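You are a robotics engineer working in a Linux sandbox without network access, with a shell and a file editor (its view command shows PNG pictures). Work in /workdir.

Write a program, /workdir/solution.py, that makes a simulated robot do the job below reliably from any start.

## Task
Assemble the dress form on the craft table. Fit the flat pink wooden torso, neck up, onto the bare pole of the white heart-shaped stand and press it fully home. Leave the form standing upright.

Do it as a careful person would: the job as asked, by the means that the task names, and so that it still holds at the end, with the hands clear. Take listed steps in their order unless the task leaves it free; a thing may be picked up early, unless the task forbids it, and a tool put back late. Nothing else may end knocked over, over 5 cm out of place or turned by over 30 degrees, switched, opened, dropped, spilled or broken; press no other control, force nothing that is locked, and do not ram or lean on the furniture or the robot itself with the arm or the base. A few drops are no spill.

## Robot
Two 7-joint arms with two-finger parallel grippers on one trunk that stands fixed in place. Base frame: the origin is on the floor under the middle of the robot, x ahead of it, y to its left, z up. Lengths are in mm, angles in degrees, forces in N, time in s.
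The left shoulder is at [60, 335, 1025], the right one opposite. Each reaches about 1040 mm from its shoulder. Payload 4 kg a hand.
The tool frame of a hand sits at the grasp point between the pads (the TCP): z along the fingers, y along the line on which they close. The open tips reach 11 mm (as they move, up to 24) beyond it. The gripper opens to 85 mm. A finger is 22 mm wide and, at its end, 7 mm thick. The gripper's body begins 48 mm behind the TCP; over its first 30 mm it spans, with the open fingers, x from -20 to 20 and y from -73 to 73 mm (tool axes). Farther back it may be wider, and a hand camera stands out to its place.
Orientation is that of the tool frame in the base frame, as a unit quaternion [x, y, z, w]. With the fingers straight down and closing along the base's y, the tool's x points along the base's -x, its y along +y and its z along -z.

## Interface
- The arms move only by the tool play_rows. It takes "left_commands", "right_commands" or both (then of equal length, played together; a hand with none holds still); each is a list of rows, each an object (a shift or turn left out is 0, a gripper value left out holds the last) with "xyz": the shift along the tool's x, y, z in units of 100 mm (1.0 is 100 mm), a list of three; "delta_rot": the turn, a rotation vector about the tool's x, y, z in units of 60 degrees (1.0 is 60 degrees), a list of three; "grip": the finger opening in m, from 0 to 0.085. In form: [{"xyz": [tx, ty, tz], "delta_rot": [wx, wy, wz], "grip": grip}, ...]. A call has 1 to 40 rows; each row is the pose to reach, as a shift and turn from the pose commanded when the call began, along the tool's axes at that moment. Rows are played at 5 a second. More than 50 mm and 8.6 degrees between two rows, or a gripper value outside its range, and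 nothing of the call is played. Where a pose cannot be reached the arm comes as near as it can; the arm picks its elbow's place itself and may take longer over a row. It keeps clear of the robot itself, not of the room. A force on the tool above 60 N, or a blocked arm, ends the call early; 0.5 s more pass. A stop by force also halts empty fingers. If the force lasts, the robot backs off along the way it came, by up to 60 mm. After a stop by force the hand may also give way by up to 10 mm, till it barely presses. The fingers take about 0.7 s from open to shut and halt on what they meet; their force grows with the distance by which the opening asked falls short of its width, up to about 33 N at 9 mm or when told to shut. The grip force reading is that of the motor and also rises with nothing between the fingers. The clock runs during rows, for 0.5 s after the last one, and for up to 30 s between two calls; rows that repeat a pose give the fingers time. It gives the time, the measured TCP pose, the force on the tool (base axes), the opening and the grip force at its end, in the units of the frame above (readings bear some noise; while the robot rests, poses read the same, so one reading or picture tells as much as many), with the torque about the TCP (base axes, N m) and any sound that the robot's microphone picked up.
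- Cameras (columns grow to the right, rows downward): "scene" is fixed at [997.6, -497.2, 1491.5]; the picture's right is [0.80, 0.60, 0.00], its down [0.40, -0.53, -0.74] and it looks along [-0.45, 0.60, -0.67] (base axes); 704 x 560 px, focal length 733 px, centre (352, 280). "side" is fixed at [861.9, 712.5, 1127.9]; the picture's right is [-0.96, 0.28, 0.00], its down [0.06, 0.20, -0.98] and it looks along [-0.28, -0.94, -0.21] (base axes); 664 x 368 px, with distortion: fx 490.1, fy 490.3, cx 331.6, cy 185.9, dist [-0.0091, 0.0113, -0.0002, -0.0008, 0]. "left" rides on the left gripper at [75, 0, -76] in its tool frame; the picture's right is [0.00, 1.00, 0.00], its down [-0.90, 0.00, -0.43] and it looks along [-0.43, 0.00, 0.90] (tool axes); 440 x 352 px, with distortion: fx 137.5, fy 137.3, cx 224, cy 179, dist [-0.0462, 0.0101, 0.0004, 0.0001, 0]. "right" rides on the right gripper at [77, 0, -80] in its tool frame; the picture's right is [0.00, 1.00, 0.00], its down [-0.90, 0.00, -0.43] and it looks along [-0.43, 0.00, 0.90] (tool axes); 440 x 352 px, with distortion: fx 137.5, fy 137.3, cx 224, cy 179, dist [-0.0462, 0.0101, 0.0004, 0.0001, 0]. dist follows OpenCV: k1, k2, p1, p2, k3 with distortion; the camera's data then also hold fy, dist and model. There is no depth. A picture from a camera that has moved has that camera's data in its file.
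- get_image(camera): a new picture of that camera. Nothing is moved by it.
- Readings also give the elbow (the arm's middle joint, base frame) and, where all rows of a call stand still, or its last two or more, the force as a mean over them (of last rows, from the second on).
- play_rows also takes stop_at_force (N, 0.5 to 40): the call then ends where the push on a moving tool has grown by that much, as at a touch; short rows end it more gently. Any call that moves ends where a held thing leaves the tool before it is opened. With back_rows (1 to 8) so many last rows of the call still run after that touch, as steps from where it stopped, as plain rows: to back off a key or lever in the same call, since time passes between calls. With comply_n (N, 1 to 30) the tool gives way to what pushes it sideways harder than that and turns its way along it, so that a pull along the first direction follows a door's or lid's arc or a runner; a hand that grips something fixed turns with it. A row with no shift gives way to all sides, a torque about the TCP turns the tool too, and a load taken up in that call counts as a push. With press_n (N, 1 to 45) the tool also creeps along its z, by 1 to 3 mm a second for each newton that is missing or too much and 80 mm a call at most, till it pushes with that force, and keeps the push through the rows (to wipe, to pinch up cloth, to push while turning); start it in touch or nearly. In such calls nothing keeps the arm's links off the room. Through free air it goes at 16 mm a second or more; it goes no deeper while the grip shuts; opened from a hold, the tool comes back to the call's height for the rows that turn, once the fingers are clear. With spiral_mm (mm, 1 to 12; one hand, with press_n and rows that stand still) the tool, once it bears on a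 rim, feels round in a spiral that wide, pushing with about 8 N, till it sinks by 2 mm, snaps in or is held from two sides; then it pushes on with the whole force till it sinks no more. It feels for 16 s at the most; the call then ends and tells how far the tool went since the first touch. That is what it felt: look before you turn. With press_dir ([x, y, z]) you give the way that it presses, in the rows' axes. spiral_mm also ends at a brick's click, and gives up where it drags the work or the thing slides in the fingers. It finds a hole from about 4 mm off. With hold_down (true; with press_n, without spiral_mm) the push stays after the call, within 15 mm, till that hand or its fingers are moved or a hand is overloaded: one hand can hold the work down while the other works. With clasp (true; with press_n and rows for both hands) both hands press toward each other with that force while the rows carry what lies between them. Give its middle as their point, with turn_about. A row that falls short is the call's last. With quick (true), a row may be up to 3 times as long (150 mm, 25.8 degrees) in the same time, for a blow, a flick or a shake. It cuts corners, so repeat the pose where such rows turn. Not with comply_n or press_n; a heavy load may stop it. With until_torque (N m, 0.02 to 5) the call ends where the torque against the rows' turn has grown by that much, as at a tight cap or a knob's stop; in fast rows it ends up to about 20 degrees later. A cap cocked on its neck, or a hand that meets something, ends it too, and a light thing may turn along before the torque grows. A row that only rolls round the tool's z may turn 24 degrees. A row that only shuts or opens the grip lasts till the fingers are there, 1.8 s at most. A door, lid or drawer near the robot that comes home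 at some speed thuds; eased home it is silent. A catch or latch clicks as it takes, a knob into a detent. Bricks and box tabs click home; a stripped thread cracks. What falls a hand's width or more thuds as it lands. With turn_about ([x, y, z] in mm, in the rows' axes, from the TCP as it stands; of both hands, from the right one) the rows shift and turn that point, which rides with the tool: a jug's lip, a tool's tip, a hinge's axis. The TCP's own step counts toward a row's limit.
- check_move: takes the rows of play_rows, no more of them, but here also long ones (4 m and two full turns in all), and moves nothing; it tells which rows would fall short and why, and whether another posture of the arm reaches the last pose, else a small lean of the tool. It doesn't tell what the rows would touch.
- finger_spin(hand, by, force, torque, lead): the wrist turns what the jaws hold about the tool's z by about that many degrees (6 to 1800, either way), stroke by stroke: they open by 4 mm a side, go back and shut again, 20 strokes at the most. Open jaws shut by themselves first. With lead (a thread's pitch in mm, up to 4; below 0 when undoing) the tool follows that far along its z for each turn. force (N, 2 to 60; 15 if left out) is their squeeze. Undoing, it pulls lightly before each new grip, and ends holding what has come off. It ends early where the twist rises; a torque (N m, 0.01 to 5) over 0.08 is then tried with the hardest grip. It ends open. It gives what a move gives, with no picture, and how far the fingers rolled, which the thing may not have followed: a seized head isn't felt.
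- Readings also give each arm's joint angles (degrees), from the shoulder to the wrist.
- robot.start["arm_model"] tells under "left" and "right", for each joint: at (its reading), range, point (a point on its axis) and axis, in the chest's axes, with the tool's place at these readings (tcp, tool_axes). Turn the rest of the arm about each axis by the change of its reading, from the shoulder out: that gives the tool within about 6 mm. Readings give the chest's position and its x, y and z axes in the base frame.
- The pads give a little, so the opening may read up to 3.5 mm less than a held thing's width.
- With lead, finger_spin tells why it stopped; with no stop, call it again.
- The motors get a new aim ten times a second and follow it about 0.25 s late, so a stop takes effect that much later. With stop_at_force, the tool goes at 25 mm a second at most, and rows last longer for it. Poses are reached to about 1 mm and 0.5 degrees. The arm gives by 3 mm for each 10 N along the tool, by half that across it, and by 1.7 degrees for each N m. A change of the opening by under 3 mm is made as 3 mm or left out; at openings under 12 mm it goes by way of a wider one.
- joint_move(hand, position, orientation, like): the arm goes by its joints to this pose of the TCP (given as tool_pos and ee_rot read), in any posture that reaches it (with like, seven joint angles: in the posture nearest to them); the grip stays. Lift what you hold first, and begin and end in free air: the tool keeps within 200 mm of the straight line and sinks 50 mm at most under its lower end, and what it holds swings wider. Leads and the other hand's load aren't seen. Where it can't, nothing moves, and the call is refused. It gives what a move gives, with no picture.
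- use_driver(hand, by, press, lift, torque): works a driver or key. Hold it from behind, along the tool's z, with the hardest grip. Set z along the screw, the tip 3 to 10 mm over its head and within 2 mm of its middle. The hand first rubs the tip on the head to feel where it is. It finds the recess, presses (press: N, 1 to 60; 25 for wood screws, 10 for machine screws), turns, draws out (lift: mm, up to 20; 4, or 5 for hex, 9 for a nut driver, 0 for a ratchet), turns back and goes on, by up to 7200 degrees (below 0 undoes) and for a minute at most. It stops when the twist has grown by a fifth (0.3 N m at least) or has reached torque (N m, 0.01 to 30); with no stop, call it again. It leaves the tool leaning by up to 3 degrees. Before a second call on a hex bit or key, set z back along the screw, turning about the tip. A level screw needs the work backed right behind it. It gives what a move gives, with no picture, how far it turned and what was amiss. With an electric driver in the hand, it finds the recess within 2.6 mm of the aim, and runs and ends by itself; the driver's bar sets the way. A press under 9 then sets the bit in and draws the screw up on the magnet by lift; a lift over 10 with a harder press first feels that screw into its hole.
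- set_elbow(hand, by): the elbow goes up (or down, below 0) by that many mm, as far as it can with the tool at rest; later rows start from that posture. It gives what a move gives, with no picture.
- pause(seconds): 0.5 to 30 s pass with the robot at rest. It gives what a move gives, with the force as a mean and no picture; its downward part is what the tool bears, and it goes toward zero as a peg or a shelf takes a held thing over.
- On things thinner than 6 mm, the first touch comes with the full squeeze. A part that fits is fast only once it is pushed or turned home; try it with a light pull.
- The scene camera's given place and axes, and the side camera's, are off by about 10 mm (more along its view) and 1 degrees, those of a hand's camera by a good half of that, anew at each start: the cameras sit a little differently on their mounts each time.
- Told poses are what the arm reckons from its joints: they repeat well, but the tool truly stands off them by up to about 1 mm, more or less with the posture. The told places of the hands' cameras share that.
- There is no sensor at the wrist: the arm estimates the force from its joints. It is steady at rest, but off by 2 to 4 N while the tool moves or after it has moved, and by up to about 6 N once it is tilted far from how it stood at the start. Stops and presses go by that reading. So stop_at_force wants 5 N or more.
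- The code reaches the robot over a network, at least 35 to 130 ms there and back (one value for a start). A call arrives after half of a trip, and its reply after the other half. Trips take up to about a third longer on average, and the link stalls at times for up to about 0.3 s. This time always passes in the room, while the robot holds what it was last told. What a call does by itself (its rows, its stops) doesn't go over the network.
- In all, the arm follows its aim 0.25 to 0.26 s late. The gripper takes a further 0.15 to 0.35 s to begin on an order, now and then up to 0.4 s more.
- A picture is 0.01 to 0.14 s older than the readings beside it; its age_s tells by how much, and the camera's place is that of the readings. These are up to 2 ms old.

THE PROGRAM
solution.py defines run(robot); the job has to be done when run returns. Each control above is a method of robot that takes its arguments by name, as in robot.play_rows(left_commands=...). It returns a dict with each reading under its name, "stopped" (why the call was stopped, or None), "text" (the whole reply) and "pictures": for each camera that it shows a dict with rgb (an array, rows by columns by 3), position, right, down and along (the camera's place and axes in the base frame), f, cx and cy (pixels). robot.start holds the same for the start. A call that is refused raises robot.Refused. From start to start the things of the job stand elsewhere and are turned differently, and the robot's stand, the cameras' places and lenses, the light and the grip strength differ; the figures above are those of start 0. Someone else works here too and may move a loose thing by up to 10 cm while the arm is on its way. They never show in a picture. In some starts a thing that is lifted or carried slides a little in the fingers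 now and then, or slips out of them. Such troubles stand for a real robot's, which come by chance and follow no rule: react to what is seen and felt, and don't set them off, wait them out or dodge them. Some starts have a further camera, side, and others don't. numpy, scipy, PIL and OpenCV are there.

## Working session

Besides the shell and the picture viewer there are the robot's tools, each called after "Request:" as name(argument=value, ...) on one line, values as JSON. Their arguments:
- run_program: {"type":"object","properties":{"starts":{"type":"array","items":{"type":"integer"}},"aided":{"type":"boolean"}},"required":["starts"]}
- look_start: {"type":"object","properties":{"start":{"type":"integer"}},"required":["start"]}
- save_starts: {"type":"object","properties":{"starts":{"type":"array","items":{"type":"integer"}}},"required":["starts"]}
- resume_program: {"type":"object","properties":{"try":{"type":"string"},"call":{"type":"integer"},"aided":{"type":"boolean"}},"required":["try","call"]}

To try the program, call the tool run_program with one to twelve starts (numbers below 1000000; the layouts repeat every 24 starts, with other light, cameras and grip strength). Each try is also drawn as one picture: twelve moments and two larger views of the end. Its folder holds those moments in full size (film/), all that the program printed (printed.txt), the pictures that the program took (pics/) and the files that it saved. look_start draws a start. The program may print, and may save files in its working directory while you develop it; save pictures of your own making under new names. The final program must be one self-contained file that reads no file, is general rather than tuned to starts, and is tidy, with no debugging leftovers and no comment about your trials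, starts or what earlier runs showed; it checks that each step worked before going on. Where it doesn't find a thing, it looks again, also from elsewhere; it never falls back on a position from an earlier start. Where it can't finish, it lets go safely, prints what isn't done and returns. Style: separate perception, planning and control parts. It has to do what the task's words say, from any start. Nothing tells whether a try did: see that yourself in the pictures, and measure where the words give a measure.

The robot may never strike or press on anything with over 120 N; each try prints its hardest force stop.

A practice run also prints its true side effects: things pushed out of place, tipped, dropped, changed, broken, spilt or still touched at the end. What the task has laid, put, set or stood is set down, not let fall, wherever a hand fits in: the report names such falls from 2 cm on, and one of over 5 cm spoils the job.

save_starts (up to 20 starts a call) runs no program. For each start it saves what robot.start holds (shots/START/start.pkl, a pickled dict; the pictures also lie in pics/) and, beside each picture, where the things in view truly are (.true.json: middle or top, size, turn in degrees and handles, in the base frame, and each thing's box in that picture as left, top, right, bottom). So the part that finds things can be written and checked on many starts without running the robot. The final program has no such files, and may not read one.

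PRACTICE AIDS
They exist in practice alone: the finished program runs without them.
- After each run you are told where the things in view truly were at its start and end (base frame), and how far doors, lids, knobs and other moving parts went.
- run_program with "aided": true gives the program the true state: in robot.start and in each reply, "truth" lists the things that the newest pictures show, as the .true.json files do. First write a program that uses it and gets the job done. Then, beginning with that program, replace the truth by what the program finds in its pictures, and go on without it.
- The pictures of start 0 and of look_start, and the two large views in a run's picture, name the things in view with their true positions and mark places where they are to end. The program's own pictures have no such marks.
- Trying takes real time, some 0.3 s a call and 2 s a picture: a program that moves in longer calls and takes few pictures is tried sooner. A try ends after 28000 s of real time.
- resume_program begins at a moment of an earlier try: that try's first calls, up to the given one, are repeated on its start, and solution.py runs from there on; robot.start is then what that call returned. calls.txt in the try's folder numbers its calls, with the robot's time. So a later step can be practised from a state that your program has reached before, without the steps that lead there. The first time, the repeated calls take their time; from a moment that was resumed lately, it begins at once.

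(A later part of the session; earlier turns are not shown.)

```bash
cd /workdir; grep -v -E "truth heart|fit .* stand|spot|SETBACK|step_aside|truth pink|fit .* torso|hole-pole" runs/025_start12/trace.txt | cut -c1-175 | sed -n '12,150p'
```

```text
   #17 t22.5 play_ left x2 [806.7, 130.7, 783.5] F [-0.2, 1.1, -0.6] gap 47.6 44.6 q [22, 70, 19, 38, -16, 59, -10]  
   #18 t24.1 play_ left x5 [807.0, 130.6, 813.8] F [1.0, 2.4, -1.5] gap 47.6 43.6 q [22, 68, 19, 36, -16, 63, -10]  
>> pass_over [] t24.1
   #20 t25.7 play_ left x5 [790.4, 132.4, 870.0] F [1.1, 1.1, -1.0] gap 0.8 2.0 q [20, 61, 15, 40, -14, 65, 5]  stopped in row 5 (left hand): the held thing left the tool; the
Setback: the torso slipped out of the fingers
>> fetch [] t25.7
>> survey [] t25.7
   #22 t27.9 play_ left x7 [623.1, 190.0, 949.0] F [2.7, 0.6, 0.1] gap 85.3 0.1 q [31, 24, 17, 118, -17, -5, 6]  
   #25 t29.9 play_ right x2 [727.9, -178.3, 1030.1] F [-1.0, 1.4, 2.3] gap 85.3 0.1 q [-5, 38, -38, 71, 38, 52, 148]  
>> pick ['left'] t29.9
   #28 t32.5 play_ left x7 [784.5, 138.0, 889.7] F [1.2, 2.6, 0.1] gap 64.0 0.0 q [20, 59, 12, 41, -9, 66, -6]  
   #31 t33.8 play_ left x3 [801.9, 134.5, 822.3] F [0.7, 0.2, -0.4] gap 64.0 0.1 q [19, 66, 12, 38, -9, 62, -6]  
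   #33 t35.0 play_ left x3 [809.0, 133.6, 797.3] F [0.0, -0.6, -0.9] gap 64.0 0.1 q [19, 69, 12, 36, -9, 61, -6]  
   #34 t38.0 play_ left x11 [811.4, 132.7, 779.9] F [1.6, -0.4, 1.7] gap 64.0 0.5 q [19, 70, 11, 37, -10, 59, -6]  stopped in row 11 (left hand): the force on the tool changed
   #35 t38.9 play_ left x2 [811.9, 133.5, 782.9] F [1.5, -0.4, 0.0] gap 64.0 0.1 q [19, 70, 12, 36, -10, 59, -6]  
   #36 t40.9 play_ left x2 [811.8, 133.6, 783.4] F [0.9, -0.6, -0.7] gap 47.6 43.8 q [19, 70, 12, 36, -10, 59, -6]  
   #37 t42.5 play_ left x5 [812.1, 134.0, 813.6] F [1.5, -0.2, -1.7] gap 47.6 43.6 q [19, 68, 12, 35, -9, 62, -6]  
>> pass_over [] t42.5
   #39 t44.4 play_ left x5 [790.1, 132.0, 870.4] F [0.8, 1.3, -0.3] gap 47.6 43.8 q [18, 61, 9, 40, -8, 64, 3]  
   #42 t48.9 play_ right x19 [704.9, -58.4, 971.6] F [1.0, -1.1, 3.2] gap 48.4 0.1 q [-8, 41, -36, 103, 0, -13, 62]  
   #43 t53.5 play_ right x20 [681.3, 62.7, 911.8] F [-1.4, -1.1, 1.6] gap 48.4 0.1 q [-21, 112, -92, 102, 10, -30, 13]  
   #46 t54.7 play_ right x3 [712.0, 96.8, 855.0] F [-2.1, -2.2, 2.9] gap 48.4 0.1 q [-15, 119, -95, 90, 18, -22, 12]  
   #47 t56.6 play_ right x7 [746.7, 139.6, 856.0] F [-1.0, -1.7, 3.2] gap 48.4 0.1 q [-7, 117, -99, 79, 19, -18, 10]  
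   #48 t58.4 play_ right x2 [745.7, 139.7, 855.5] F [-1.9, -1.2, 1.6] gap 12.0 43.8 q [-7, 117, -99, 79, 19, -19, 10]  
   #49 t60.1 play_ left x2 [789.5, 132.2, 870.2] F [-0.2, 1.5, 0.4] gap 85.3 0.0 q [18, 61, 9, 41, -8, 64, 3]  
   #50 t61.9 play_ left x6 [772.1, 136.7, 937.4] F [0.8, 1.2, 0.4] gap 85.3 0.0 q [18, 55, 9, 41, -8, 70, 3]  
>> fit_torso [] t61.9
>> present [] t61.9
   #53 t65.7 play_ left x14 [579.2, 367.0, 948.5] F [0.6, 1.1, -0.8] gap 85.3 0.0 q [-25, 19, -23, 128, -22, -11, 28]  
   #54 t68.0 play_ right x9 [746.1, 139.1, 957.2] F [-0.3, -1.2, 0.5] gap 12.0 43.5 q [-8, 103, -95, 84, 5, -25, 10]  
   #56 t72.4 play_ right x19 [883.5, -86.0, 956.9] F [-1.1, -0.8, 0.9] gap 12.0 43.8 q [-20, 89, -98, 68, -70, -35, -20]  
   #58 t75.6 play_ left x13 [811.9, 15.2, 931.5] F [0.8, -0.3, 0.9] gap 85.3 0.1 q [-20, 78, -69, 74, 25, 5, 48]  
   #60 t78.0 play_ left x8 [849.9, -37.6, 837.5] F [2.7, 1.9, 2.7] gap 85.3 0.1 q [-11, 91, -72, 60, 29, 6, 54]  
>> thread [np.float64(36.95587630900687)] t78.0
      WATCH off [ 2.02  1.24 23.91] in torso xz [3.81 0.21] grasp [-2.12 68.41] dip 28.5
Setback: EXPERIMENT drop (10, 60, 0)
   #63 t81.3 play_ right x13 [856.7, -30.2, 957.8] F [-1.2, -2.5, -0.3] gap 12.0 43.0 q [-15, 87, -98, 70, -65, -41, -29]  
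   #64 t82.9 play_ right x2 [856.7, -30.3, 957.9] F [-1.3, -2.5, 0.2] gap 40.0 0.1 q [-15, 87, -98, 70, -65, -41, -29] thud 
   #65 t84.4 play_ right x2 [856.7, -30.2, 957.9] F [-1.2, -2.5, 0.1] gap 0.0 34.2 q [-15, 87, -98, 70, -65, -41, -29]  
Setback: the torso slipped out of the fingers
>> fetch [] t84.4
>> survey [] t84.4
   #67 t87.2 play_ left x11 [624.7, 190.5, 949.5] F [1.4, 2.2, -0.9] gap 85.3 0.1 q [26, 23, 10, 117, -44, -6, 33]  
   #70 t90.4 play_ right x9 [728.3, -178.2, 1030.3] F [-2.5, 0.0, 3.8] gap 84.8 0.0 q [-17, 65, -98, 70, -88, -86, -49]  
>> pick ['left'] t90.4
   #73 t91.7 play_ right x3 [738.1, -219.6, 1029.3] F [-1.2, 0.1, 4.4] gap 84.8 0.0 q [-21, 65, -98, 70, -89, -86, -48]  
   #75 t93.9 play_ left x8 [791.8, 33.5, 881.0] F [1.4, 1.8, 0.4] gap 64.5 0.0 q [24, 56, 16, 54, -34, 46, 41]  
   #78 t95.2 play_ left x3 [818.8, 9.4, 820.7] F [0.6, 1.7, -1.6] gap 64.5 0.1 q [24, 66, 15, 45, -34, 45, 39]  
   #80 t96.4 play_ left x3 [828.4, 2.7, 797.9] F [0.9, 1.4, 0.9] gap 64.5 0.1 q [24, 69, 16, 42, -34, 44, 38]  
   #81 t99.0 play_ left x10 [832.8, -1.3, 780.4] F [-0.4, 3.9, 5.2] gap 64.5 1.5 q [24, 72, 15, 40, -34, 44, 37]  
   #82 t99.9 play_ left x2 [833.8, -2.4, 784.1] F [1.7, 2.0, -0.5] gap 64.5 0.1 q [24, 72, 16, 39, -34, 44, 37]  
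   #83 t101.9 play_ left x2 [833.7, -2.5, 784.4] F [1.6, 1.9, -0.5] gap 47.6 43.5 q [24, 71, 16, 39, -34, 45, 37]  
   #84 t103.5 play_ left x5 [834.4, -2.4, 814.7] F [0.3, 0.5, -1.8] gap 47.6 43.4 q [24, 70, 18, 38, -35, 48, 36]  
>> pass_over [] t103.5
   #86 t105.4 play_ left x6 [842.7, 45.8, 872.1] F [1.0, 0.8, -0.1] gap 0.0 34.2 q [24, 64, 22, 41, -34, 50, 27]  stopped in row 6 (left hand): the held thing left the tool; t
Setback: the torso slipped out of the fingers
>> fetch [] t105.4
>> survey [] t105.4
   #88 t107.8 play_ left x9 [623.7, 191.3, 949.2] F [0.8, 0.0, 1.2] gap 85.3 0.1 q [25, 23, 10, 118, -39, -7, 29]  
   #91 t109.8 play_ right x3 [728.1, -178.2, 1029.7] F [-0.3, -0.8, 3.4] gap 84.8 0.0 q [-17, 64, -97, 70, -90, -85, -49]  
>> pick ['left'] t109.8
   #94 t111.2 play_ right x3 [761.0, -213.1, 1029.1] F [-0.2, -0.3, 3.4] gap 84.8 0.0 q [-18, 66, -97, 64, -88, -85, -44]  
   #96 t113.6 play_ left x9 [813.8, 38.5, 879.2] F [0.2, 0.8, 0.1] gap 64.5 0.0 q [26, 59, 22, 50, -34, 47, 30]  
   #99 t114.8 play_ left x3 [842.0, 18.9, 820.1] F [-0.4, 0.6, -0.3] gap 64.5 0.0 q [25, 69, 21, 39, -34, 47, 28]  
   #101 t116.1 play_ left x3 [853.8, 12.4, 797.4] F [0.8, 0.1, 1.3] gap 64.5 0.1 q [25, 73, 21, 34, -34, 48, 26]  
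   #102 t118.6 play_ left x10 [859.5, 8.6, 780.5] F [-0.2, 0.6, 4.5] gap 64.7 1.2 q [24, 75, 21, 31, -34, 47, 25]  
   #103 t119.5 play_ left x2 [860.3, 8.4, 784.2] F [1.4, -0.1, -0.9] gap 64.5 0.1 q [24, 76, 22, 30, -34, 49, 24]  
   #104 t121.6 play_ left x2 [860.2, 8.3, 784.1] F [1.6, -0.1, -1.0] gap 47.6 43.8 q [24, 76, 22, 30, -34, 49, 24]  
   #105 t123.1 play_ left x5 [859.9, 8.0, 815.0] F [1.9, -0.2, -1.7] gap 47.6 43.4 q [24, 73, 22, 29, -33, 52, 23]  
>> pass_over [] t123.1
   #107 t124.7 play_ left x5 [842.8, 45.1, 870.0] F [0.8, 2.0, -1.1] gap 32.0 1.6 q [24, 64, 21, 41, -32, 50, 26]  stopped in row 4 (left hand): the held thing left the tool; 
Setback: the torso slipped out of the fingers
>> fetch [] t124.7
>> survey [] t124.7
   #109 t127.1 play_ left x9 [623.4, 190.2, 949.4] F [0.5, 1.3, 0.1] gap 85.3 0.0 q [28, 23, 12, 118, -39, -6, 28]  
   #112 t129.1 play_ right x3 [727.7, -178.1, 1029.7] F [0.2, -2.3, 3.0] gap 84.8 0.0 q [-17, 64, -97, 71, -90, -85, -50]  
>> pick ['left'] t129.1
   #115 t130.5 play_ right x3 [774.6, -214.3, 1028.8] F [-2.4, -1.2, 2.1] gap 84.8 0.1 q [-17, 66, -96, 61, -88, -84, -42]  
   #117 t132.8 play_ left x9 [819.2, 43.9, 876.5] F [1.9, 1.6, 1.4] gap 64.5 0.0 q [20, 57, 9, 57, -30, 36, 37]  
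   #120 t134.1 play_ left x3 [852.1, 19.7, 818.0] F [-0.1, 1.3, -0.7] gap 64.5 0.0 q [21, 67, 10, 45, -30, 38, 34]  
   #122 t135.3 play_ left x3 [864.8, 11.6, 797.6] F [0.7, 1.1, 0.1] gap 64.5 0.2 q [21, 71, 10, 40, -30, 38, 32]  
   #123 t137.9 play_ left x10 [870.3, 7.8, 780.2] F [0.7, 1.5, 3.6] gap 64.5 1.2 q [21, 74, 10, 37, -30, 38, 32]  
   #124 t138.8 play_ left x2 [871.2, 7.3, 784.4] F [2.0, 0.9, -0.8] gap 64.5 0.1 q [21, 74, 10, 36, -29, 39, 32]  
   #125 t140.9 play_ left x2 [871.2, 7.2, 784.5] F [2.1, 0.8, -0.7] gap 47.6 43.6 q [21, 74, 10, 36, -29, 39, 32]  
   #126 t142.4 play_ left x5 [871.6, 6.9, 815.3] F [1.8, 2.1, -1.1] gap 47.6 43.6 q [21, 72, 11, 35, -28, 42, 31]  
>> pass_over [] t142.4
   #128 t143.8 play_ right x2 [776.3, -242.8, 1031.0] F [-1.0, -0.2, 1.6] gap 84.8 0.1 q [-19, 66, -96, 61, -89, -84, -40]  
   #130 t145.4 play_ left x5 [841.3, 7.3, 872.3] F [1.4, 1.9, -1.5] gap 47.6 43.7 q [26, 62, 16, 46, -30, 40, 25]  
   #133 t150.3 play_ right x21 [724.3, -35.3, 912.3] F [-1.3, -0.9, 2.5] gap 48.1 0.0 q [-26, 101, -78, 106, 22, -48, -11]  
   #136 t152.2 play_ right x6 [724.7, -34.9, 1050.6] F [0.6, -1.1, 1.5] gap 48.1 0.0 q [-26, 82, -84, 109, 2, -48, -11]  
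      REFUSED joint_move it found no way there; nothing moved
Setback: the right arm finds no way
>> pass_over [] t152.2
   #138 t157.4 play_ right x21 [744.4, -242.7, 1030.5] F [-0.3, 1.2, 2.3] gap 84.8 0.0 q [-24, 61, -91, 70, -96, -79, -45]  
   #140 t158.3 play_ left x2 [841.7, 5.9, 872.0] F [0.6, 1.8, -1.3] gap 47.6 43.5 q [27, 62, 17, 48, -29, 38, 25]  
   #143 t163.2 play_ right x21 [724.2, -35.6, 912.1] F [-0.2, -3.0, 4.0] gap 48.1 0.0 q [-26, 97, -73, 106, 24, -49, -18]  
   #146 t165.2 play_ right x6 [724.8, -36.0, 1049.6] F [0.4, -0.6, 1.4] gap 48.1 0.1 q [-26, 79, -80, 109, 5, -47, -18]  
      REFUSED joint_move it found no way there; nothing moved
Setback: the right arm finds no way
>> put_back [] t165.2
   #147 t166.9 play_ left x6 [841.9, 6.0, 896.7] F [1.0, -0.3, -0.6] gap 47.6 43.9 q [27, 60, 18, 46, -28, 42, 24]  
   #149 t171.8 play_ right x21 [698.1, -232.8, 1030.8] F [-1.7, -0.2, 2.6] gap 84.8 0.1 q [-27, 54, -86, 80, -103, -73, -51]  
   #151 t173.4 play_ left x5 [770.5, 3.6, 874.6] F [1.9, -0.1, -0.5] gap 47.6 43.5 q [31, 52, 15, 68, -28, 28, 27]  
>> release [] t173.4
   #152 t181.9 play_ left x40 [802.6, -14.8, 785.4] F [1.2, 0.7, 2.2] gap 47.6 43.6 q [30, 64, 13, 59, -29, 24, 26]  
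   #153 t183.2 play_ left x5 [803.4, -15.1, 785.5] F [1.9, 1.7, 2.0] gap 47.6 43.4 q [30, 64, 13, 59, -29, 24, 26]  stopped in row 4 (left hand): the force on the tool changed
   #154 t184.6 play_ left x2 [803.0, -14.7, 784.3] F [2.4, 1.6, 2.0] gap 61.1 0.0 q [30, 64, 13, 59, -29, 24, 26]  
   #155 t187.7 play_ left x13 [761.3, 7.0, 858.5] F [0.9, 0.3, -1.4] gap 61.1 0.1 q [30, 52, 12, 71, -27, 24, 27]  
>> fetch [] t187.7
>> survey [] t187.7
   #157 t190.1 play_ left x9 [623.6, 191.0, 948.0] F [0.8, 1.3, -1.3] gap 85.3 0.1 q [28, 23, 12, 118, -31, -7, 21]  
   #160 t192.1 play_ right x3 [728.1, -178.0, 1029.6] F [-0.8, -0.7, 0.4] gap 84.8 0.1 q [-18, 56, -83, 70, -103, -75, -48]  
>> pick ['left'] t192.1
   #163 t193.7 play_ right x3 [706.1, -237.4, 1030.0] F [-1.4, -0.4, 1.8] gap 84.8 0.1 q [-27, 55, -86, 79, -102, -73, -50]  
   #165 t196.0 play_ left x9 [766.1, 8.2, 885.1] F [0.9, 1.3, 1.3] gap 64.5 0.1 q [32, 56, 22, 53, -28, 50, 21]  
   #168 t197.3 play_ left x3 [791.3, -7.6, 820.0] F [0.6, 0.4, 1.9] gap 64.5 0.1 q [30, 65, 21, 46, -28, 48, 19]  
   #170 t198.6 play_ left x3 [801.6, -13.3, 798.8] F [0.9, 0.3, 0.9] gap 64.5 0.0 q [30, 68, 21, 42, -28, 48, 19]  
   #171 t201.3 play_ left x11 [805.9, -15.9, 780.5] F [-1.0, 0.7, 4.8] gap 64.5 1.4 q [30, 70, 20, 40, -28, 47, 19]  
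   #172 t202.2 play_ left x2 [806.3, -16.6, 784.1] F [1.1, 0.9, -0.9] gap 64.5 0.0 q [30, 70, 20, 40, -28, 48, 19]  
   #173 t204.1 play_ left x2 [806.2, -16.7, 784.3] F [0.9, 1.0, -0.9] gap 47.6 43.6 q [30, 70, 20, 40, -28, 48, 19]  
   #174 t205.6 play_ left x5 [806.3, -16.8, 815.1] F [0.3, 0.1, -0.6] gap 47.6 43.5 q [30, 68, 21, 38, -27, 51, 18]  
>> pass_over [] t205.6
   #176 t208.1 play_ left x8 [827.7, 92.6, 872.2] F [0.8, 2.7, -0.9] gap 47.6 43.0 q [26, 62, 27, 44, -28, 53, 9]  
   #179 t212.6 play_ right x19 [720.4, 3.6, 921.7] F [-0.4, 0.4, 1.3] gap 48.1 0.1 q [-27, 100, -85, 100, 5, -26, -5]  
   #180 t213.8 play_ right x3 [721.7, 21.8, 912.6] F [-0.4, -1.1, 3.3] gap 48.1 0.1 q [-25, 107, -88, 96, 18, -21, -1]  
   #183 t215.0 play_ right x3 [750.0, 57.6, 849.0] F [-2.1, -2.1, 3.1] gap 48.1 0.1 q [-18, 119, -95, 84, 31, -14, 2]  
   #184 t216.9 play_ right x7 [785.2, 99.6, 851.5] F [-1.2, -3.5, 2.4] gap 48.1 0.0 q [-10, 118, -100, 73, 32, -10, 0]  
   #185 t218.7 play_ right x2 [785.1, 99.6, 851.4] F [-0.9, -3.3, 3.7] gap 12.0 43.8 q [-10, 118, -100, 73, 32, -10, 0]  
   #186 t220.2 play_ left x2 [827.4, 93.0, 872.7] F [0.8, 2.5, -0.2] gap 85.3 0.1 q [26, 62, 27, 44, -28, 53, 9]  
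   #187 t222.0 play_ left x6 [798.7, 100.3, 936.1] F [1.1, 1.0, 0.0] gap 85.3 0.1 q [28, 54, 27, 50, -26, 56, 10]  
>> fit_torso [] t222.0
>> present [] t222.0
   #190 t224.7 play_ left x10 [619.6, 332.7, 947.3] F [-0.7, 1.2, 0.8] gap 85.3 0.1 q [-14, 22, -16, 122, -30, -10, 33]  
   #191 t227.3 play_ right x10 [785.6, 99.6, 957.6] F [-1.4, -0.2, -0.3] gap 12.0 43.8 q [-12, 101, -92, 79, 18, -17, -4]  
   #193 t229.9 play_ right x19 [845.4, -16.3, 957.9] F [-2.3, 1.6, 1.5] gap 0.0 35.5 q [-19, 84, -81, 77, -36, -16, -30] thud stopped in row 12 (right hand): the held thing le
Setback: the torso slipped out of the fingers
>> fetch [] t229.9
>> survey [] t229.9
   #195 t231.7 play_ left x6 [623.5, 190.6, 949.1] F [1.4, 2.0, -0.5] gap 85.3 0.1 q [24, 23, 7, 118, -49, -8, 39]  
```

```bash
cd /workdir; ls; wc -l src/*.py; cat dev/build.sh; cat src/a_geometry.py
```

```text
__pycache__
dev
pics
runs
shots
solution.py
src
src_v1
src_v2
start0
  179 src/a_geometry.py
  434 src/b_perception.py
  302 src/c_planning.py
  143 src/d_control.py
  347 src/e_task.py
 1405 total
#!/bin/bash
# build.sh [final | EXPERIMENT_FILE]
cd /workdir; cat src/[a-e]_*.py > solution.py
if [ "$1" != final ]; then [ -n "$1" ] && cat dev/$1 >> solution.py; cat dev/trace.py >> solution.py; fi
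python -m py_compile solution.py && wc -l solution.py
"""Fit the pink torso of a dress form onto the pole of its heart-shaped stand.

One hand lifts the flat torso by its hips and passes it to the other, which takes
it by its faces, turns it neck up, finds the pole under the eyes of both hand
cameras and presses it home.

Lengths are in mm, angles in degrees, forces in N. Poses are 4 x 4 matrices.
"""
import contextlib
import copy
import itertools
from collections import namedtuple

import cv2
import numpy as np
from scipy.interpolate import CubicSpline
from scipy.ndimage import gaussian_filter1d
from scipy.spatial.transform import Rotation

HANDS = ("left", "right")
OTHER = {"left": "right", "right": "left"}
SIDE = {"left": 1, "right": -1}
UP = np.array([0.0, 0.0, 1.0])


class Setback(Exception):
    """A step did not work; the job goes on from what is seen next."""


# ------------------------------------------------------------------ geometry

def unit(v):
    v = np.asarray(v, float)
    return v / np.maximum(np.linalg.norm(v, axis=-1, keepdims=True), 1e-12)


def frame(rotation=None, origin=(0, 0, 0)):
    pose = np.eye(4)
    if rotation is not None:
        pose[:3, :3] = rotation
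    pose[:3, 3] = origin
    return pose


def shift(x=0.0, y=0.0, z=0.0):
    return frame(origin=(x, y, z))


def turn(x=0.0, y=0.0, z=0.0):
    return frame(cv2.Rodrigues(np.radians([x, y, z], dtype=float))[0])


def inverse(pose):
    return frame(pose[:3, :3].T, -pose[:3, :3].T @ pose[:3, 3])


def apply(pose, points):
    return np.asarray(points) @ pose[:3, :3].T + pose[:3, 3]


def to_pose(step):
    """The pose made of a shift and a rotation vector."""
    return shift(*step[:3]) @ turn(*step[3:])


def to_step(pose):
    return np.r_[pose[:3, 3], Rotation.from_matrix(pose[:3, :3]).as_rotvec(degrees=True)]


def carry_over(pose):
    """Maps a small step of a frame to the step of a frame that rides on it at `pose`."""
    back, (x, y, z) = pose[:3, :3].T, np.radians(pose[:3, 3])
    lever = np.array([[0, z, -y], [-z, 0, x], [y, -x, 0]])
    return np.block([[back, back @ lever], [np.zeros((3, 3)), back]])


def angle_between(a, b):
    return np.degrees(np.arccos(np.clip(unit(a) @ unit(b), -1, 1)))


def bearing(v):
    return np.degrees(np.arctan2(v[1], v[0]))


def wrap(angle):
    return (angle + 180) % 360 - 180


def pointing(heading, dip, roll=0.0):
    """A frame whose z points this way; without roll its x is on the upper side."""
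    return turn(z=heading) @ turn(y=90 + dip) @ turn(z=180 + roll)


# -------------------------------------------------------------------- shapes

Plate = namedtuple("Plate", "points normals low high")


def plate(half_outline, low, high, spacing=2.5):
    """A flat part, mirrored about its y axis, as points along its outline."""
    points, normals = [], []
    for piece in half_outline:
        curve = CubicSpline(np.arange(len(piece)), piece)(np.linspace(0, len(piece) - 1, 200))
        run = np.r_[0, np.cumsum(np.linalg.norm(np.diff(curve, axis=0), axis=1))]
        marks = np.linspace(0, run[-1], 2 * round(run[-1] / spacing) + 1)
        even = np.column_stack([np.interp(marks, run, c) for c in curve.T])
        points.append(even[1::2])
        normals.append(unit(even[2::2] - even[:-2:2])[:, ::-1] * [1, -1])
    both = [np.vstack([np.vstack(a), np.vstack(a) * [-1, 1]]) for a in (points, normals)]
    return Plate(*[np.pad(a, ((0, 0), (0, 1))) for a in both], low, high)


# The torso's origin is the mouth of its hole, y runs to the neck, z through its faces.
TORSO_LENGTH, HIP_HEIGHT, HIP_WIDTH, HOLE_DEPTH = 112.7, 19.0, 46.9, 12.0
TORSO = plate([
    [(0, 0), (21.6, 0)],
    [(21.6, 0), (22.3, 4), (22.9, 8), (23.2, 12), (23.4, 16), (23.4, 20), (23.2, 24),
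     (22.6, 27.9), (21.6, 31.9), (20.4, 35.8), (19, 39.8), (17.5, 43.9), (16.8, 48),
     (17, 52), (17.9, 56), (18.9, 60), (20.2, 64), (21.7, 68), (23, 72), (24.2, 76),
     (25.3, 80), (26.2, 84), (26.8, 88), (26.4, 91.9), (25.2, 94.1), (23.6, 95.5),
     (20, 97.4), (15.2, 99.1), (10.7, 100.8), (8.1, 102.8), (6.9, 105.4), (6.7, 109),
     (6.5, TORSO_LENGTH)],
    [(6.5, TORSO_LENGTH), (0, TORSO_LENGTH)]], -6.0, 6.0)
TORSO_BOX = np.array([[(-27, 0, -6), (27, TORSO_LENGTH, 6)]])

# The stand's origin is on the table under its pole, y runs to the heart's notch.
POLE_RADIUS, POLE_TOP = 3.0, 104.0
HEART = plate([
    [(0, -30.6), (4.6, -27.9), (8.5, -25.4), (12.1, -22.9), (15.3, -20.3), (18.5, -17.5),
     (21.6, -14.5), (24.9, -11.1), (28.2, -7), (31.1, -2), (33.3, 3.9), (33.7, 10.3),
     (32, 16.5), (28.3, 21.8), (22.9, 25.3), (16.4, 26.3), (9.6, 24.5), (3.8, 19.5),
     (0, 13.5)]], 0.0, 8.0)
SEATED = shift(z=POLE_TOP - HOLE_DEPTH) @ turn(x=90)        # the torso in the stand's frame
PLATES = {"torso": TORSO, "stand": HEART}
MIDDLES = {"torso": (0, TORSO_LENGTH / 2, 0), "stand": (0, 0, 0)}

FULLY_OPEN = 85.0


def tip_reach(gap):
    """How far the fingertips stand beyond the grasp point at this opening."""
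    return 11 + 57.15 * (np.sqrt(1 - (gap / 114.3 - 0.1) ** 2) - 0.766)


def hand_boxes(gap):
    """The hand as boxes (two corners each) in its tool frame; the camera comes last."""
    inner, tip = gap / 2, tip_reach(gap)
    finger = np.array([[(-11, inner, tip - 38), (11, inner + 11, tip)],
                       [(-14, inner, tip - 60), (14, inner + 30, tip - 38)],
                       [(-20, 0.6 * inner, -90), (20, max(inner + 30, 62), tip - 60)]])
    fingers = np.sort(np.stack([finger, finger * [1, -1, 1]], 1).reshape(-1, 2, 3), axis=1)
    body = [[(-20, -40, -90), (20, 40, -47)],
            [(-38, -43, -150), (38, 43, -72)],
            [(-48, -48, -330), (48, 48, -140)],
            [(-62, -18, -125), (-30, 18, -85)],
            [(40, -28, -200), (115, 28, -135)],
            [(30, -22, -115), (100, 22, -70)]]
    return np.vstack([fingers, body])


def box_points(boxes):
    """Corners, edge middles and face middles of boxes."""
    mix = np.array(list(itertools.product((0, 0.5, 1), repeat=3)))
    return (boxes[:, :1] + mix * (boxes[:, 1:] - boxes[:, :1])).reshape(-1, 3)


def box_distance(boxes, points):
    outside = np.maximum(boxes[:, :1] - points, points - boxes[:, 1:])
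    return np.linalg.norm(np.maximum(outside, 0), axis=2).min()


def behind_boxes(boxes, eye, points):
    """Which points the boxes hide from the eye."""
    ray = points - eye + 1e-9
    a, b = (boxes[:, :1] - eye) / ray, (boxes[:, 1:] - eye) / ray
    enter, leave = np.minimum(a, b).max(2), np.maximum(a, b).min(2)
    return ((enter < leave) & (enter > 0) & (enter < 1)).any(0)
```

```bash
cd /workdir; cat src/b_perception.py
```

```text
# ---------------------------------------------------------------- perception

TABLE_HEIGHT = 760.0
WORK_ZONE = ((540, 1100), (-620, 520))      # the table within reach of either arm

Edges = namedtuple("Edges", "points tangents group blur")
Evidence = namedtuple("Evidence", "information pull support")


def look_up(image, pixels):
    columns, rows = np.moveaxis(np.rint(pixels).astype(int), -1, 0)
    return image[rows.clip(0, image.shape[0] - 1), columns.clip(0, image.shape[1] - 1)]


def smooth_slope(profile):
    return gaussian_filter1d(profile, 1.4, axis=1, order=1, mode="nearest")


class View:
    """One picture of a hand's camera, with its lens and its told place."""

    def __init__(self, hand, picture):
        self.hand, self.eye = hand, hand + " eye"
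        self.rgb = picture["rgb"].astype(np.float32)
        axes = np.column_stack([picture["right"], picture["down"], picture["along"]])
        self.told = frame(Rotation.from_matrix(axes).as_matrix(), picture["position"])
        self.focal = np.array([picture["f"], picture.get("fy", picture["f"])])
        self.centre = np.array([picture["cx"], picture["cy"]])
        self.distortion = picture.get("dist", np.zeros(5))
        smooth = cv2.GaussianBlur(self.rgb, (0, 0), 0.9)
        dy, dx = np.gradient(smooth, axis=(0, 1))
        slope = dx + 1j * dy
        self.grain = (slope ** 2).sum(2) / ((np.abs(slope) ** 2).sum(2) + 12.0 ** 2)
        self.pink = np.log(smooth + 10) @ [1, -2, 1]    # white, brown and wood are below zero

    def project(self, points):
        depth = np.maximum(points[..., 2], 1.0)
        a, b = np.clip(points[..., 0] / depth, -3, 3), np.clip(points[..., 1] / depth, -3, 3)
        k1, k2, p1, p2, k3 = self.distortion
        r = a * a + b * b
        radial = 1 + r * (k1 + r * (k2 + r * k3))
        return np.stack([a * radial + 2 * p1 * a * b + p2 * (r + 2 * a * a),
                         b * radial + 2 * p2 * a * b + p1 * (r + 2 * b * b)],
                        -1) * self.focal + self.centre

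    def shows(self, points, margin=5):
        pixels, size = self.project(points), np.array(self.rgb.shape[1::-1])
        return (points[..., 2] > 20) & ((pixels > margin) & (pixels < size - 1 - margin)).all(-1)

    def sample(self, pixels):
        return cv2.remap(self.rgb, pixels.astype(np.float32), None, cv2.INTER_CUBIC,
                         borderMode=cv2.BORDER_REPLICATE)

    def alignment(self, pixels, normals):
        """From 1 where a clear edge has this normal to -1 where one crosses it."""
        return (look_up(self.grain, pixels) * (normals @ [1, -1j]) ** 2).real

    def across(self, points, tangents):
        """Pixels of edge points and the edges' normals in the picture."""
        pixels = self.project(points)
        along = unit(self.project(points + 0.1 * tangents) - pixels)
        return pixels, np.stack([-along[..., 1], along[..., 0]], -1)

    def nearest_edges(self, pixels, normals, reach, round_hue=None):
        """Offset and strength of the colour edge next to each pixel, along its normal.

        A round thing is shaded up to its edge, so there only leaving its hue counts.
        """
        steps = np.arange(-reach - 2.5, reach + 2.6, 0.5)
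        lines = pixels[:, None] + steps[:, None] * normals[:, None]
        aside = (normals[:, ::-1] * [1, -1])[:, None]
        profile = sum(self.sample(lines + k * aside) for k in (-1, 0, 1)) / 3
        if round_hue is None:
            slope = 2 * np.linalg.norm(smooth_slope(profile), axis=2)
        else:
            slope = 4 * smooth_slope(np.linalg.norm(np.cross(profile, round_hue), axis=2))
        before, here, after = slope[:, :-2], slope[:, 1:-1], slope[:, 2:]
        steps = steps[1:-1]
        peaks = here * ((here >= before) & (here > after) & (np.abs(steps) <= reach))
        best = np.arange(len(pixels)), (peaks * np.exp(-(steps / reach) ** 2)).argmax(1)
        bend = np.minimum(before + after - 2 * here, -1e-6)
        return (steps + np.clip(0.25 * (before - after) / bend, -0.25, 0.25))[best], peaks[best]


def plate_edges(view, shape, pose):
    """The edges of a plate that face the camera; a thin wall counts as one blurred edge."""
    eye = inverse(pose)[:3, 3]
    near, far = shape.high, shape.low
    if eye[2] < (near + far) / 2:
        near, far = far, near
    front, back = shape.points + near * UP, shape.points + far * UP
    tangents = np.cross(UP, shape.normals) * np.sign(near - far)
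    sight = unit(eye - front)
    wall = (sight * shape.normals).sum(1)
    face = sight[:, 2] * np.sign(near - far) > 0.15
    pixels, normals = view.across(apply(pose, front), tangents @ pose[:3, :3].T)
    width = np.abs(((view.project(apply(pose, back)) - pixels) * normals).sum(1))
    broad = (wall > 0) & (width > 3.5) & (face | (wall > 0.4))
    thin = (wall > 0) & (width <= 3.5) & face
    kinds = [(front, tangents, face & (wall <= 0), 0 * width),
             ((front + back) / 2, tangents, thin, width / 2),
             (front, tangents, broad, 0 * width),
             (back, tangents, broad, 0 * width)]
    return [Edges(p[use], t[use], np.full(use.sum(), k), blur[use])
            for k, (p, t, use, blur) in enumerate(kinds)]


def pole_edges(pose):
    """The two flanks of the stand's pole."""
    aside = unit(np.cross(UP, inverse(pose)[:3, 3])) * POLE_RADIUS
    axis = np.arange(HEART.high + 6, POLE_TOP - 2, 2.5)[:, None] * UP
    return [Edges(axis + side * aside, np.tile(side * UP, (len(axis), 1)),
                  np.full(len(axis), group), np.zeros(len(axis)))
            for group, side in ((4, 1), (5, -1))]


def visible_edges(view, part, pose, screens):
    """The part's edges in this picture, less those behind screens (pose, boxes)."""
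    pieces = plate_edges(view, PLATES[part], pose)
    if part == "stand":
        pieces += pole_edges(pose)
    edges = Edges(*map(np.concatenate, zip(*pieces)))
    points = apply(pose, edges.points)
    keep = view.shows(points)
    for place, boxes in screens:
        back = inverse(place)
        keep &= ~behind_boxes(boxes, back[:3, 3], apply(back, points))
    return Edges(*[field[keep] for field in edges])


def inside(points):
    """Points of the torso's outline drawn well into it."""
    return (points - MIDDLES["torso"]) * (0.6, 0.9, 0.3) + MIDDLES["torso"]


def pink_patch(view, pose):
    """Whether the picture is pink within the torso's outline, and not around it."""
    within, around = (look_up(view.pink, view.project(apply(pose, points)))
                      for points in (inside(TORSO.points), TORSO.points + 10 * TORSO.normals))
    return np.median(within) > -0.05 and np.mean(around > 0.04) < 0.25


def edge_motion(view, edges, pose):
    """Pixels and normals of edges, and how far each moves for a small step of the part."""
    points = apply(pose, edges.points)
    pixels, normals = view.across(points, edges.tangents @ pose[:3, :3].T)
    slide = np.column_stack([((view.project(points + 0.01 * axis) - pixels) * normals).sum(1)
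                             for axis in pose[:3, :3].T]) / 0.01
    return pixels, normals, np.hstack([slide, np.radians(np.cross(edges.points, slide))])


def coarse_match(view, part, edges, pose, spread):
    """The best pose on a grid over the three doubts that show most in the picture."""
    _, normals, motion = edge_motion(view, edges, pose)
    root = np.linalg.cholesky(spread + 1e-9 * np.eye(6))
    _, sizes, modes = np.linalg.svd(motion @ root / np.sqrt(len(motion)), full_matrices=False)
    ranges = [np.linspace(-3, 3, 2 * min(round(2.5 * size), 12) + 1) if size > 0.4 else [0.0]
              for size in sizes[:3]]
    grid = np.array(list(itertools.product(*ranges)))
    grid = grid[(grid ** 2).sum(1) < 12]
    steps = grid @ modes[:3] @ root.T
    turns = Rotation.from_rotvec(steps[:, 3:], degrees=True).as_matrix()

    def pixels(points):
        return view.project(apply(pose, points @ turns.transpose(0, 2, 1) + steps[:, None, :3]))

    score = view.alignment(pixels(edges.points[::2]), normals[::2]).mean(1)
    score -= 0.006 * (grid ** 2).sum(1)
    if part == "torso":
        score += 2 * look_up(view.pink, pixels(inside(edges.points[::4]))).clip(-0.2, 0.1).mean(1)
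    return pose @ to_pose(steps[score.argmax()])


def weigh_edges(view, edges, pose, reach, slack):
    """What the picture's edges say about a small step of the part from this pose.

    Light and blur shift all edges of one kind alike, so each kind has a free offset,
    and the plate's outline as a whole may be off by `slack` pixels.
    """
    pixels, normals, motion = edge_motion(view, edges, pose)
    offset, strength = view.nearest_edges(pixels, normals, reach)
    pole = edges.group >= 4
    if pole.any():
        axis = view.project(apply(pose, edges.points[pole] * UP))
        hue = unit(np.median(view.sample(axis[None])[0], axis=0))
        offset[pole], strength[pole] = view.nearest_edges(pixels[pole], normals[pole], reach, hue)
    found = (strength > 5) & (view.alignment(pixels + offset[:, None] * normals, normals) > 0.12)
    noise = np.hypot(0.3, 4 / np.maximum(strength, 1)) + 2 * edges.blur ** 2
    weight = found / noise ** 2 / (1 + (offset / (0.4 * reach + edges.blur)) ** 2) ** 2
    shared = np.column_stack([0.3 * (edges.group[:, None] == np.arange(6)), 2 * edges.blur,
                              slack * normals * (edges.group[:, None] < 4)])
    both = np.hstack([motion, shared])
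    normal, pull = both.T @ (both * weight[:, None]), both.T @ (offset * weight)
    free = normal[:6, 6:] @ np.linalg.inv(normal[6:, 6:] + np.eye(shared.shape[1]))
    agrees = found & (np.abs(offset) < 1.0 + edges.blur)
    return Evidence(normal[:6, :6] - free @ normal[6:, :6], pull[:6] - free @ pull[6:],
                    agrees.mean())


def spot(view, camera, part, table_height, cell=2.0):
    """Likely poses of a part that lies on the table, the best first.

    The picture is laid onto the plane of the part's top and matched with its outline.
    Both parts are far bluer than the wood.
    """
    shape = PLATES[part]
    xs, ys = (np.arange(*span, cell) for span in WORK_ZONE)
    plane = np.stack([*np.meshgrid(xs, ys), np.full((len(ys), len(xs)), table_height)], -1)
    points = apply(inverse(camera), plane + (shape.high - shape.low) * UP)
    blue = np.sqrt(np.maximum(view.sample(view.project(points))[..., 2], 0) + 10)
    slope = np.dstack(np.gradient(cv2.GaussianBlur(blue, (0, 0), 1.0))[::-1])
    field = slope / np.sqrt((slope ** 2).sum(2, keepdims=True) + 0.35 ** 2)
    field = (field * view.shows(points)[..., None]).astype(np.float32)
    middle = shape.points.mean(0)
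    half = int(np.linalg.norm(shape.points - middle, axis=1).max() / cell) + 2
    field = cv2.copyMakeBorder(field, half, half, half, half, cv2.BORDER_CONSTANT)
    yaws, scores = np.arange(0, 360, 6), []
    for yaw in yaws:
        stencil = np.zeros((2 * half + 1, 2 * half + 1, 2), np.float32)
        cells = np.rint(apply(turn(z=yaw), shape.points - middle) / cell).astype(int) + half
        np.add.at(stencil, (cells[:, 1], cells[:, 0]), -apply(turn(z=yaw), shape.normals)[:, :2])
        scores.append(cv2.matchTemplate(field, stencil, cv2.TM_CCORR) / len(cells))
    best, which = np.max(scores, 0), np.argmax(scores, 0)
    places = []
    while len(places) < 5 and best.max() > 0.45:
        row, column = np.unravel_index(best.argmax(), best.shape)
        places.append(shift(xs[column], ys[row], -shape.low)
                      @ turn(z=yaws[which[row, column]]) @ shift(*-middle))
        cv2.circle(best, (int(column), int(row)), int(30 / cell), 0, -1)
    return places


class Mount:
    """Where a hand's camera is told to ride, and the steady offset of the tool's reading.

    Both add up to the camera's told place; they come apart as the hand turns.
    """

    PRIOR, DOUBT, READING_NOISE = (77, 0, -80, 0, 0, 0), (2, 0.3, 2, 1, 1, 1), 0.2

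    def __init__(self, tool, camera):
        self.rotation = tool[:3, :3].T @ camera[:3, :3]
        self.information = np.diag(1 / np.square(self.DOUBT))
        self.pull = self.information @ self.PRIOR
        self.add(tool, camera)

    def add(self, tool, camera):
        effect = np.hstack([tool[:3, :3], np.eye(3)]) / self.READING_NOISE
        self.information = self.information + effect.T @ effect
        self.pull = self.pull + effect.T @ (camera - tool)[:3, 3] / self.READING_NOISE
        place, offset = np.split(np.linalg.solve(self.information, self.pull), 2)
        self.pose, self.offset = frame(self.rotation, place), shift(*offset)


class Scene:
    """Poses of the parts, hands and cameras, with their joint uncertainty.

    Every node has a pose in its parent. A hand's own pose is the small amount by
    which it stands off the place that the arm tells.
    """

    NODES = ("table", "stand", "torso", "left", "right", "left eye", "right eye")
    ARM_DOUBT = (0.5, 0.5, 0.5, 0.1, 0.1, 0.1)
    LYING_DOUBT = (12, 12, 0.2, 0.1, 0.1, 5)
    SEATED_DOUBT = (1, 3, 1, 1, 8, 1)
    CONVINCING = {"stand": 0.65, "torso": 0.75}
    OUTLINE_SLACK = {"stand": 0.4, "torso": 0.1}

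    def __init__(self, start):
        self.parent, self.local, self.told, self.gap, self.mount = {}, {}, {}, {}, {}
        self.spread = np.zeros((6 * len(self.NODES),) * 2)
        self.place("table", None, shift(z=TABLE_HEIGHT), (0, 0, 3, 0, 0, 0))
        self.read(start)
        for hand in HANDS:
            self.place(hand, None, np.eye(4), self.ARM_DOUBT)
            self.mount[hand] = Mount(self.told[hand], View(hand, start["pictures"][hand]).told)
            self.place(hand + " eye", hand, self.mount[hand].pose, (4, 4, 5, 0.6, 0.6, 0.6))

    def span(self, node):
        first = 6 * self.NODES.index(node)
        return slice(first, first + 6)

    def knows(self, node):
        return node in self.local

    def forget(self, node):
        self.local.pop(node, None)
        self.parent.pop(node, None)

    def place(self, node, parent, pose, doubt, about=np.eye(4)):
        self.parent[node], self.local[node] = parent, pose
        self.spread[self.span(node)] = self.spread[:, self.span(node)] = 0
        self.loosen(node, doubt, about)

    def loosen(self, node, doubt, about=np.eye(4)):
        """Adds doubt, given along and about the axes of the frame `about` in the node."""
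        root = carry_over(inverse(about)) * doubt
        self.spread[self.span(node), self.span(node)] += root @ root.T

    def pose(self, node):
        if node in HANDS:
            return self.mount[node].offset @ self.told[node] @ self.local[node]
        parent = self.parent[node]
        return self.pose(parent) @ self.local[node] if parent else self.local[node]

    def middle(self, part):
        return apply(self.pose(part), MIDDLES[part])

    def pole_top(self):
        return apply(self.pose("stand"), POLE_TOP * UP)

    def grasp(self):
        """The holding tool in the torso's frame."""
        return inverse(self.local["torso"])

    def as_told(self, hand, tool):
        """The pose that the arm would tell with its tool truly at this pose."""
        return inverse(self.mount[hand].offset) @ tool @ inverse(self.local[hand])

    def tell(self, hand, pose):
        """Takes a hand's told pose; its error is another one the farther it has moved."""
        if self.knows(hand):
            step = to_step(inverse(self.told[hand]) @ pose)
            kept = np.exp(-(np.linalg.norm(step[:3]) / 600 + np.linalg.norm(step[3:]) / 120))
            self.local[hand] = to_pose(kept * to_step(self.local[hand]))
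            self.spread[self.span(hand)] *= kept
            self.spread[:, self.span(hand)] *= kept
            self.loosen(hand, np.sqrt(1 - kept ** 2) * np.array(self.ARM_DOUBT))
        self.told[hand] = pose

    def read(self, reply):
        for hand in HANDS:
            rotation = Rotation.from_quat(reply[hand + "_ee_rot"]).as_matrix()
            self.tell(hand, frame(rotation, reply[hand + "_tool_pos"]))
            self.gap[hand] = reply[hand + "_finger_gap"]

    def take(self, view):
        """A hand camera's place is told more finely than that of its tool."""
        mount = self.mount[view.hand]
        seat = inverse(mount.pose) @ self.local[view.eye]
        mount.add(self.told[view.hand], view.told)
        self.local[view.eye] = mount.pose @ seat
        self.tell(view.hand, inverse(mount.offset) @ view.told @ inverse(mount.pose))
        return view

    def camera(self, view):
        return self.pose(view.eye)

    def feel_table(self, hand):
        """Takes in that the lowest corner of this hand rests on the table."""
        corners = apply(self.pose(hand), box_points(hand_boxes(self.gap[hand])))
        pose, effect = self.relative(hand, "table")
        row = pose[2, :3] @ effect[:3]
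        gain = self.spread @ row / (row @ self.spread @ row + 0.5 ** 2)
        step = gain * (self.pose("table")[2, 3] - corners[:, 2].min())
        self.local = {node: at @ to_pose(step[self.span(node)]) for node, at in self.local.items()}
        self.spread = self.spread - np.outer(gain, row @ self.spread)

    def relative(self, part, observer):
        """The part's pose in the observer's frame, and how each node's step changes it."""
        pose, effect = self.pose(part), np.zeros((6, len(self.spread)))
        for node, sign in ((part, 1), (observer, -1)):
            while node:
                effect[:, self.span(node)] += sign * carry_over(inverse(self.pose(node)) @ pose)
                node = self.parent[node]
        return inverse(self.pose(observer)) @ pose, effect

    def screens(self, view, part):
        """What may stand between a camera and the part, in the camera's frame."""
        bodies = [(hand, hand_boxes(self.gap[hand])[:-1 if hand == view.hand else None])
                  for hand in HANDS]
        if part == "stand" and self.knows("torso"):
            bodies.append(("torso", TORSO_BOX))
        back = inverse(self.camera(view))
        return [(back @ self.pose(node), boxes + [[-2], [2]]) for node, boxes in bodies]

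    def fit(self, view, part, needed=0.6):
        """Refines all poses by the part's edges in a hand camera's picture.

        Returns the share of edges that agree (None if the part is out of view), and
        changes nothing if that is less than needed.
        """
        before = dict(self.local)
        pose, effect = self.relative(part, view.eye)
        edges = visible_edges(view, part, pose, self.screens(view, part))
        if len(edges.points) < 25:
            return None
        guess = coarse_match(view, part, edges, pose, effect @ self.spread @ effect.T)
        step = np.zeros(len(self.spread))
        for reach in (4, 3, 3, 2, 2, 1.5, 1.5):
            edges = visible_edges(view, part, guess, self.screens(view, part))
            if len(edges.points) < 20:
                self.local = before
                return None
            evidence = weigh_edges(view, edges, guess, reach, self.OUTLINE_SLACK[part])
            gain = self.spread @ effect.T @ np.linalg.inv(
                np.eye(6) + evidence.information @ effect @ self.spread @ effect.T)
            lag = to_step(inverse(guess) @ pose) - effect @ step
            step = gain @ (evidence.pull - evidence.information @ lag)
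            self.local = {node: before[node] @ to_pose(step[self.span(node)]) for node in before}
            pose, effect = self.relative(part, view.eye)
            guess = pose
        if evidence.support < needed:
            self.local = before
        else:
            self.spread = self.spread - gain @ evidence.information @ effect @ self.spread
            self.spread = (self.spread + self.spread.T) / 2
        return evidence.support

    def find(self, view, part):
        """Looks for a part anywhere on the table, and for the torso on the pole as well."""
        guesses = [("table", pose, self.LYING_DOUBT)
                   for pose in spot(view, self.camera(view), part, self.pose("table")[2, 3])]
        if part == "torso" and self.knows("stand"):
            guesses += [("stand", turn(z=yaw) @ SEATED, self.SEATED_DOUBT)
                        for yaw in range(0, 180, 20)]
        for parent, pose, doubt in guesses:
            trial = copy.deepcopy(self)
            trial.place(part, parent, pose, doubt, shift(*MIDDLES[part]))
            if (trial.fit(view, part) or 0) >= self.CONVINCING[part] and (
                    part != "torso" or pink_patch(view, trial.relative(part, view.eye)[0])):
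                vars(self).update(vars(trial))
                return True
        return False

    def track(self, view, part):
        """Whether the picture shows the part, where it was or wherever it now lies."""
        if self.knows(part):
            support = self.fit(view, part)
            if support is None or support >= 0.6 or self.parent[part] != "table":
                return (support or 0) >= 0.6
        return self.find(view, part)
```

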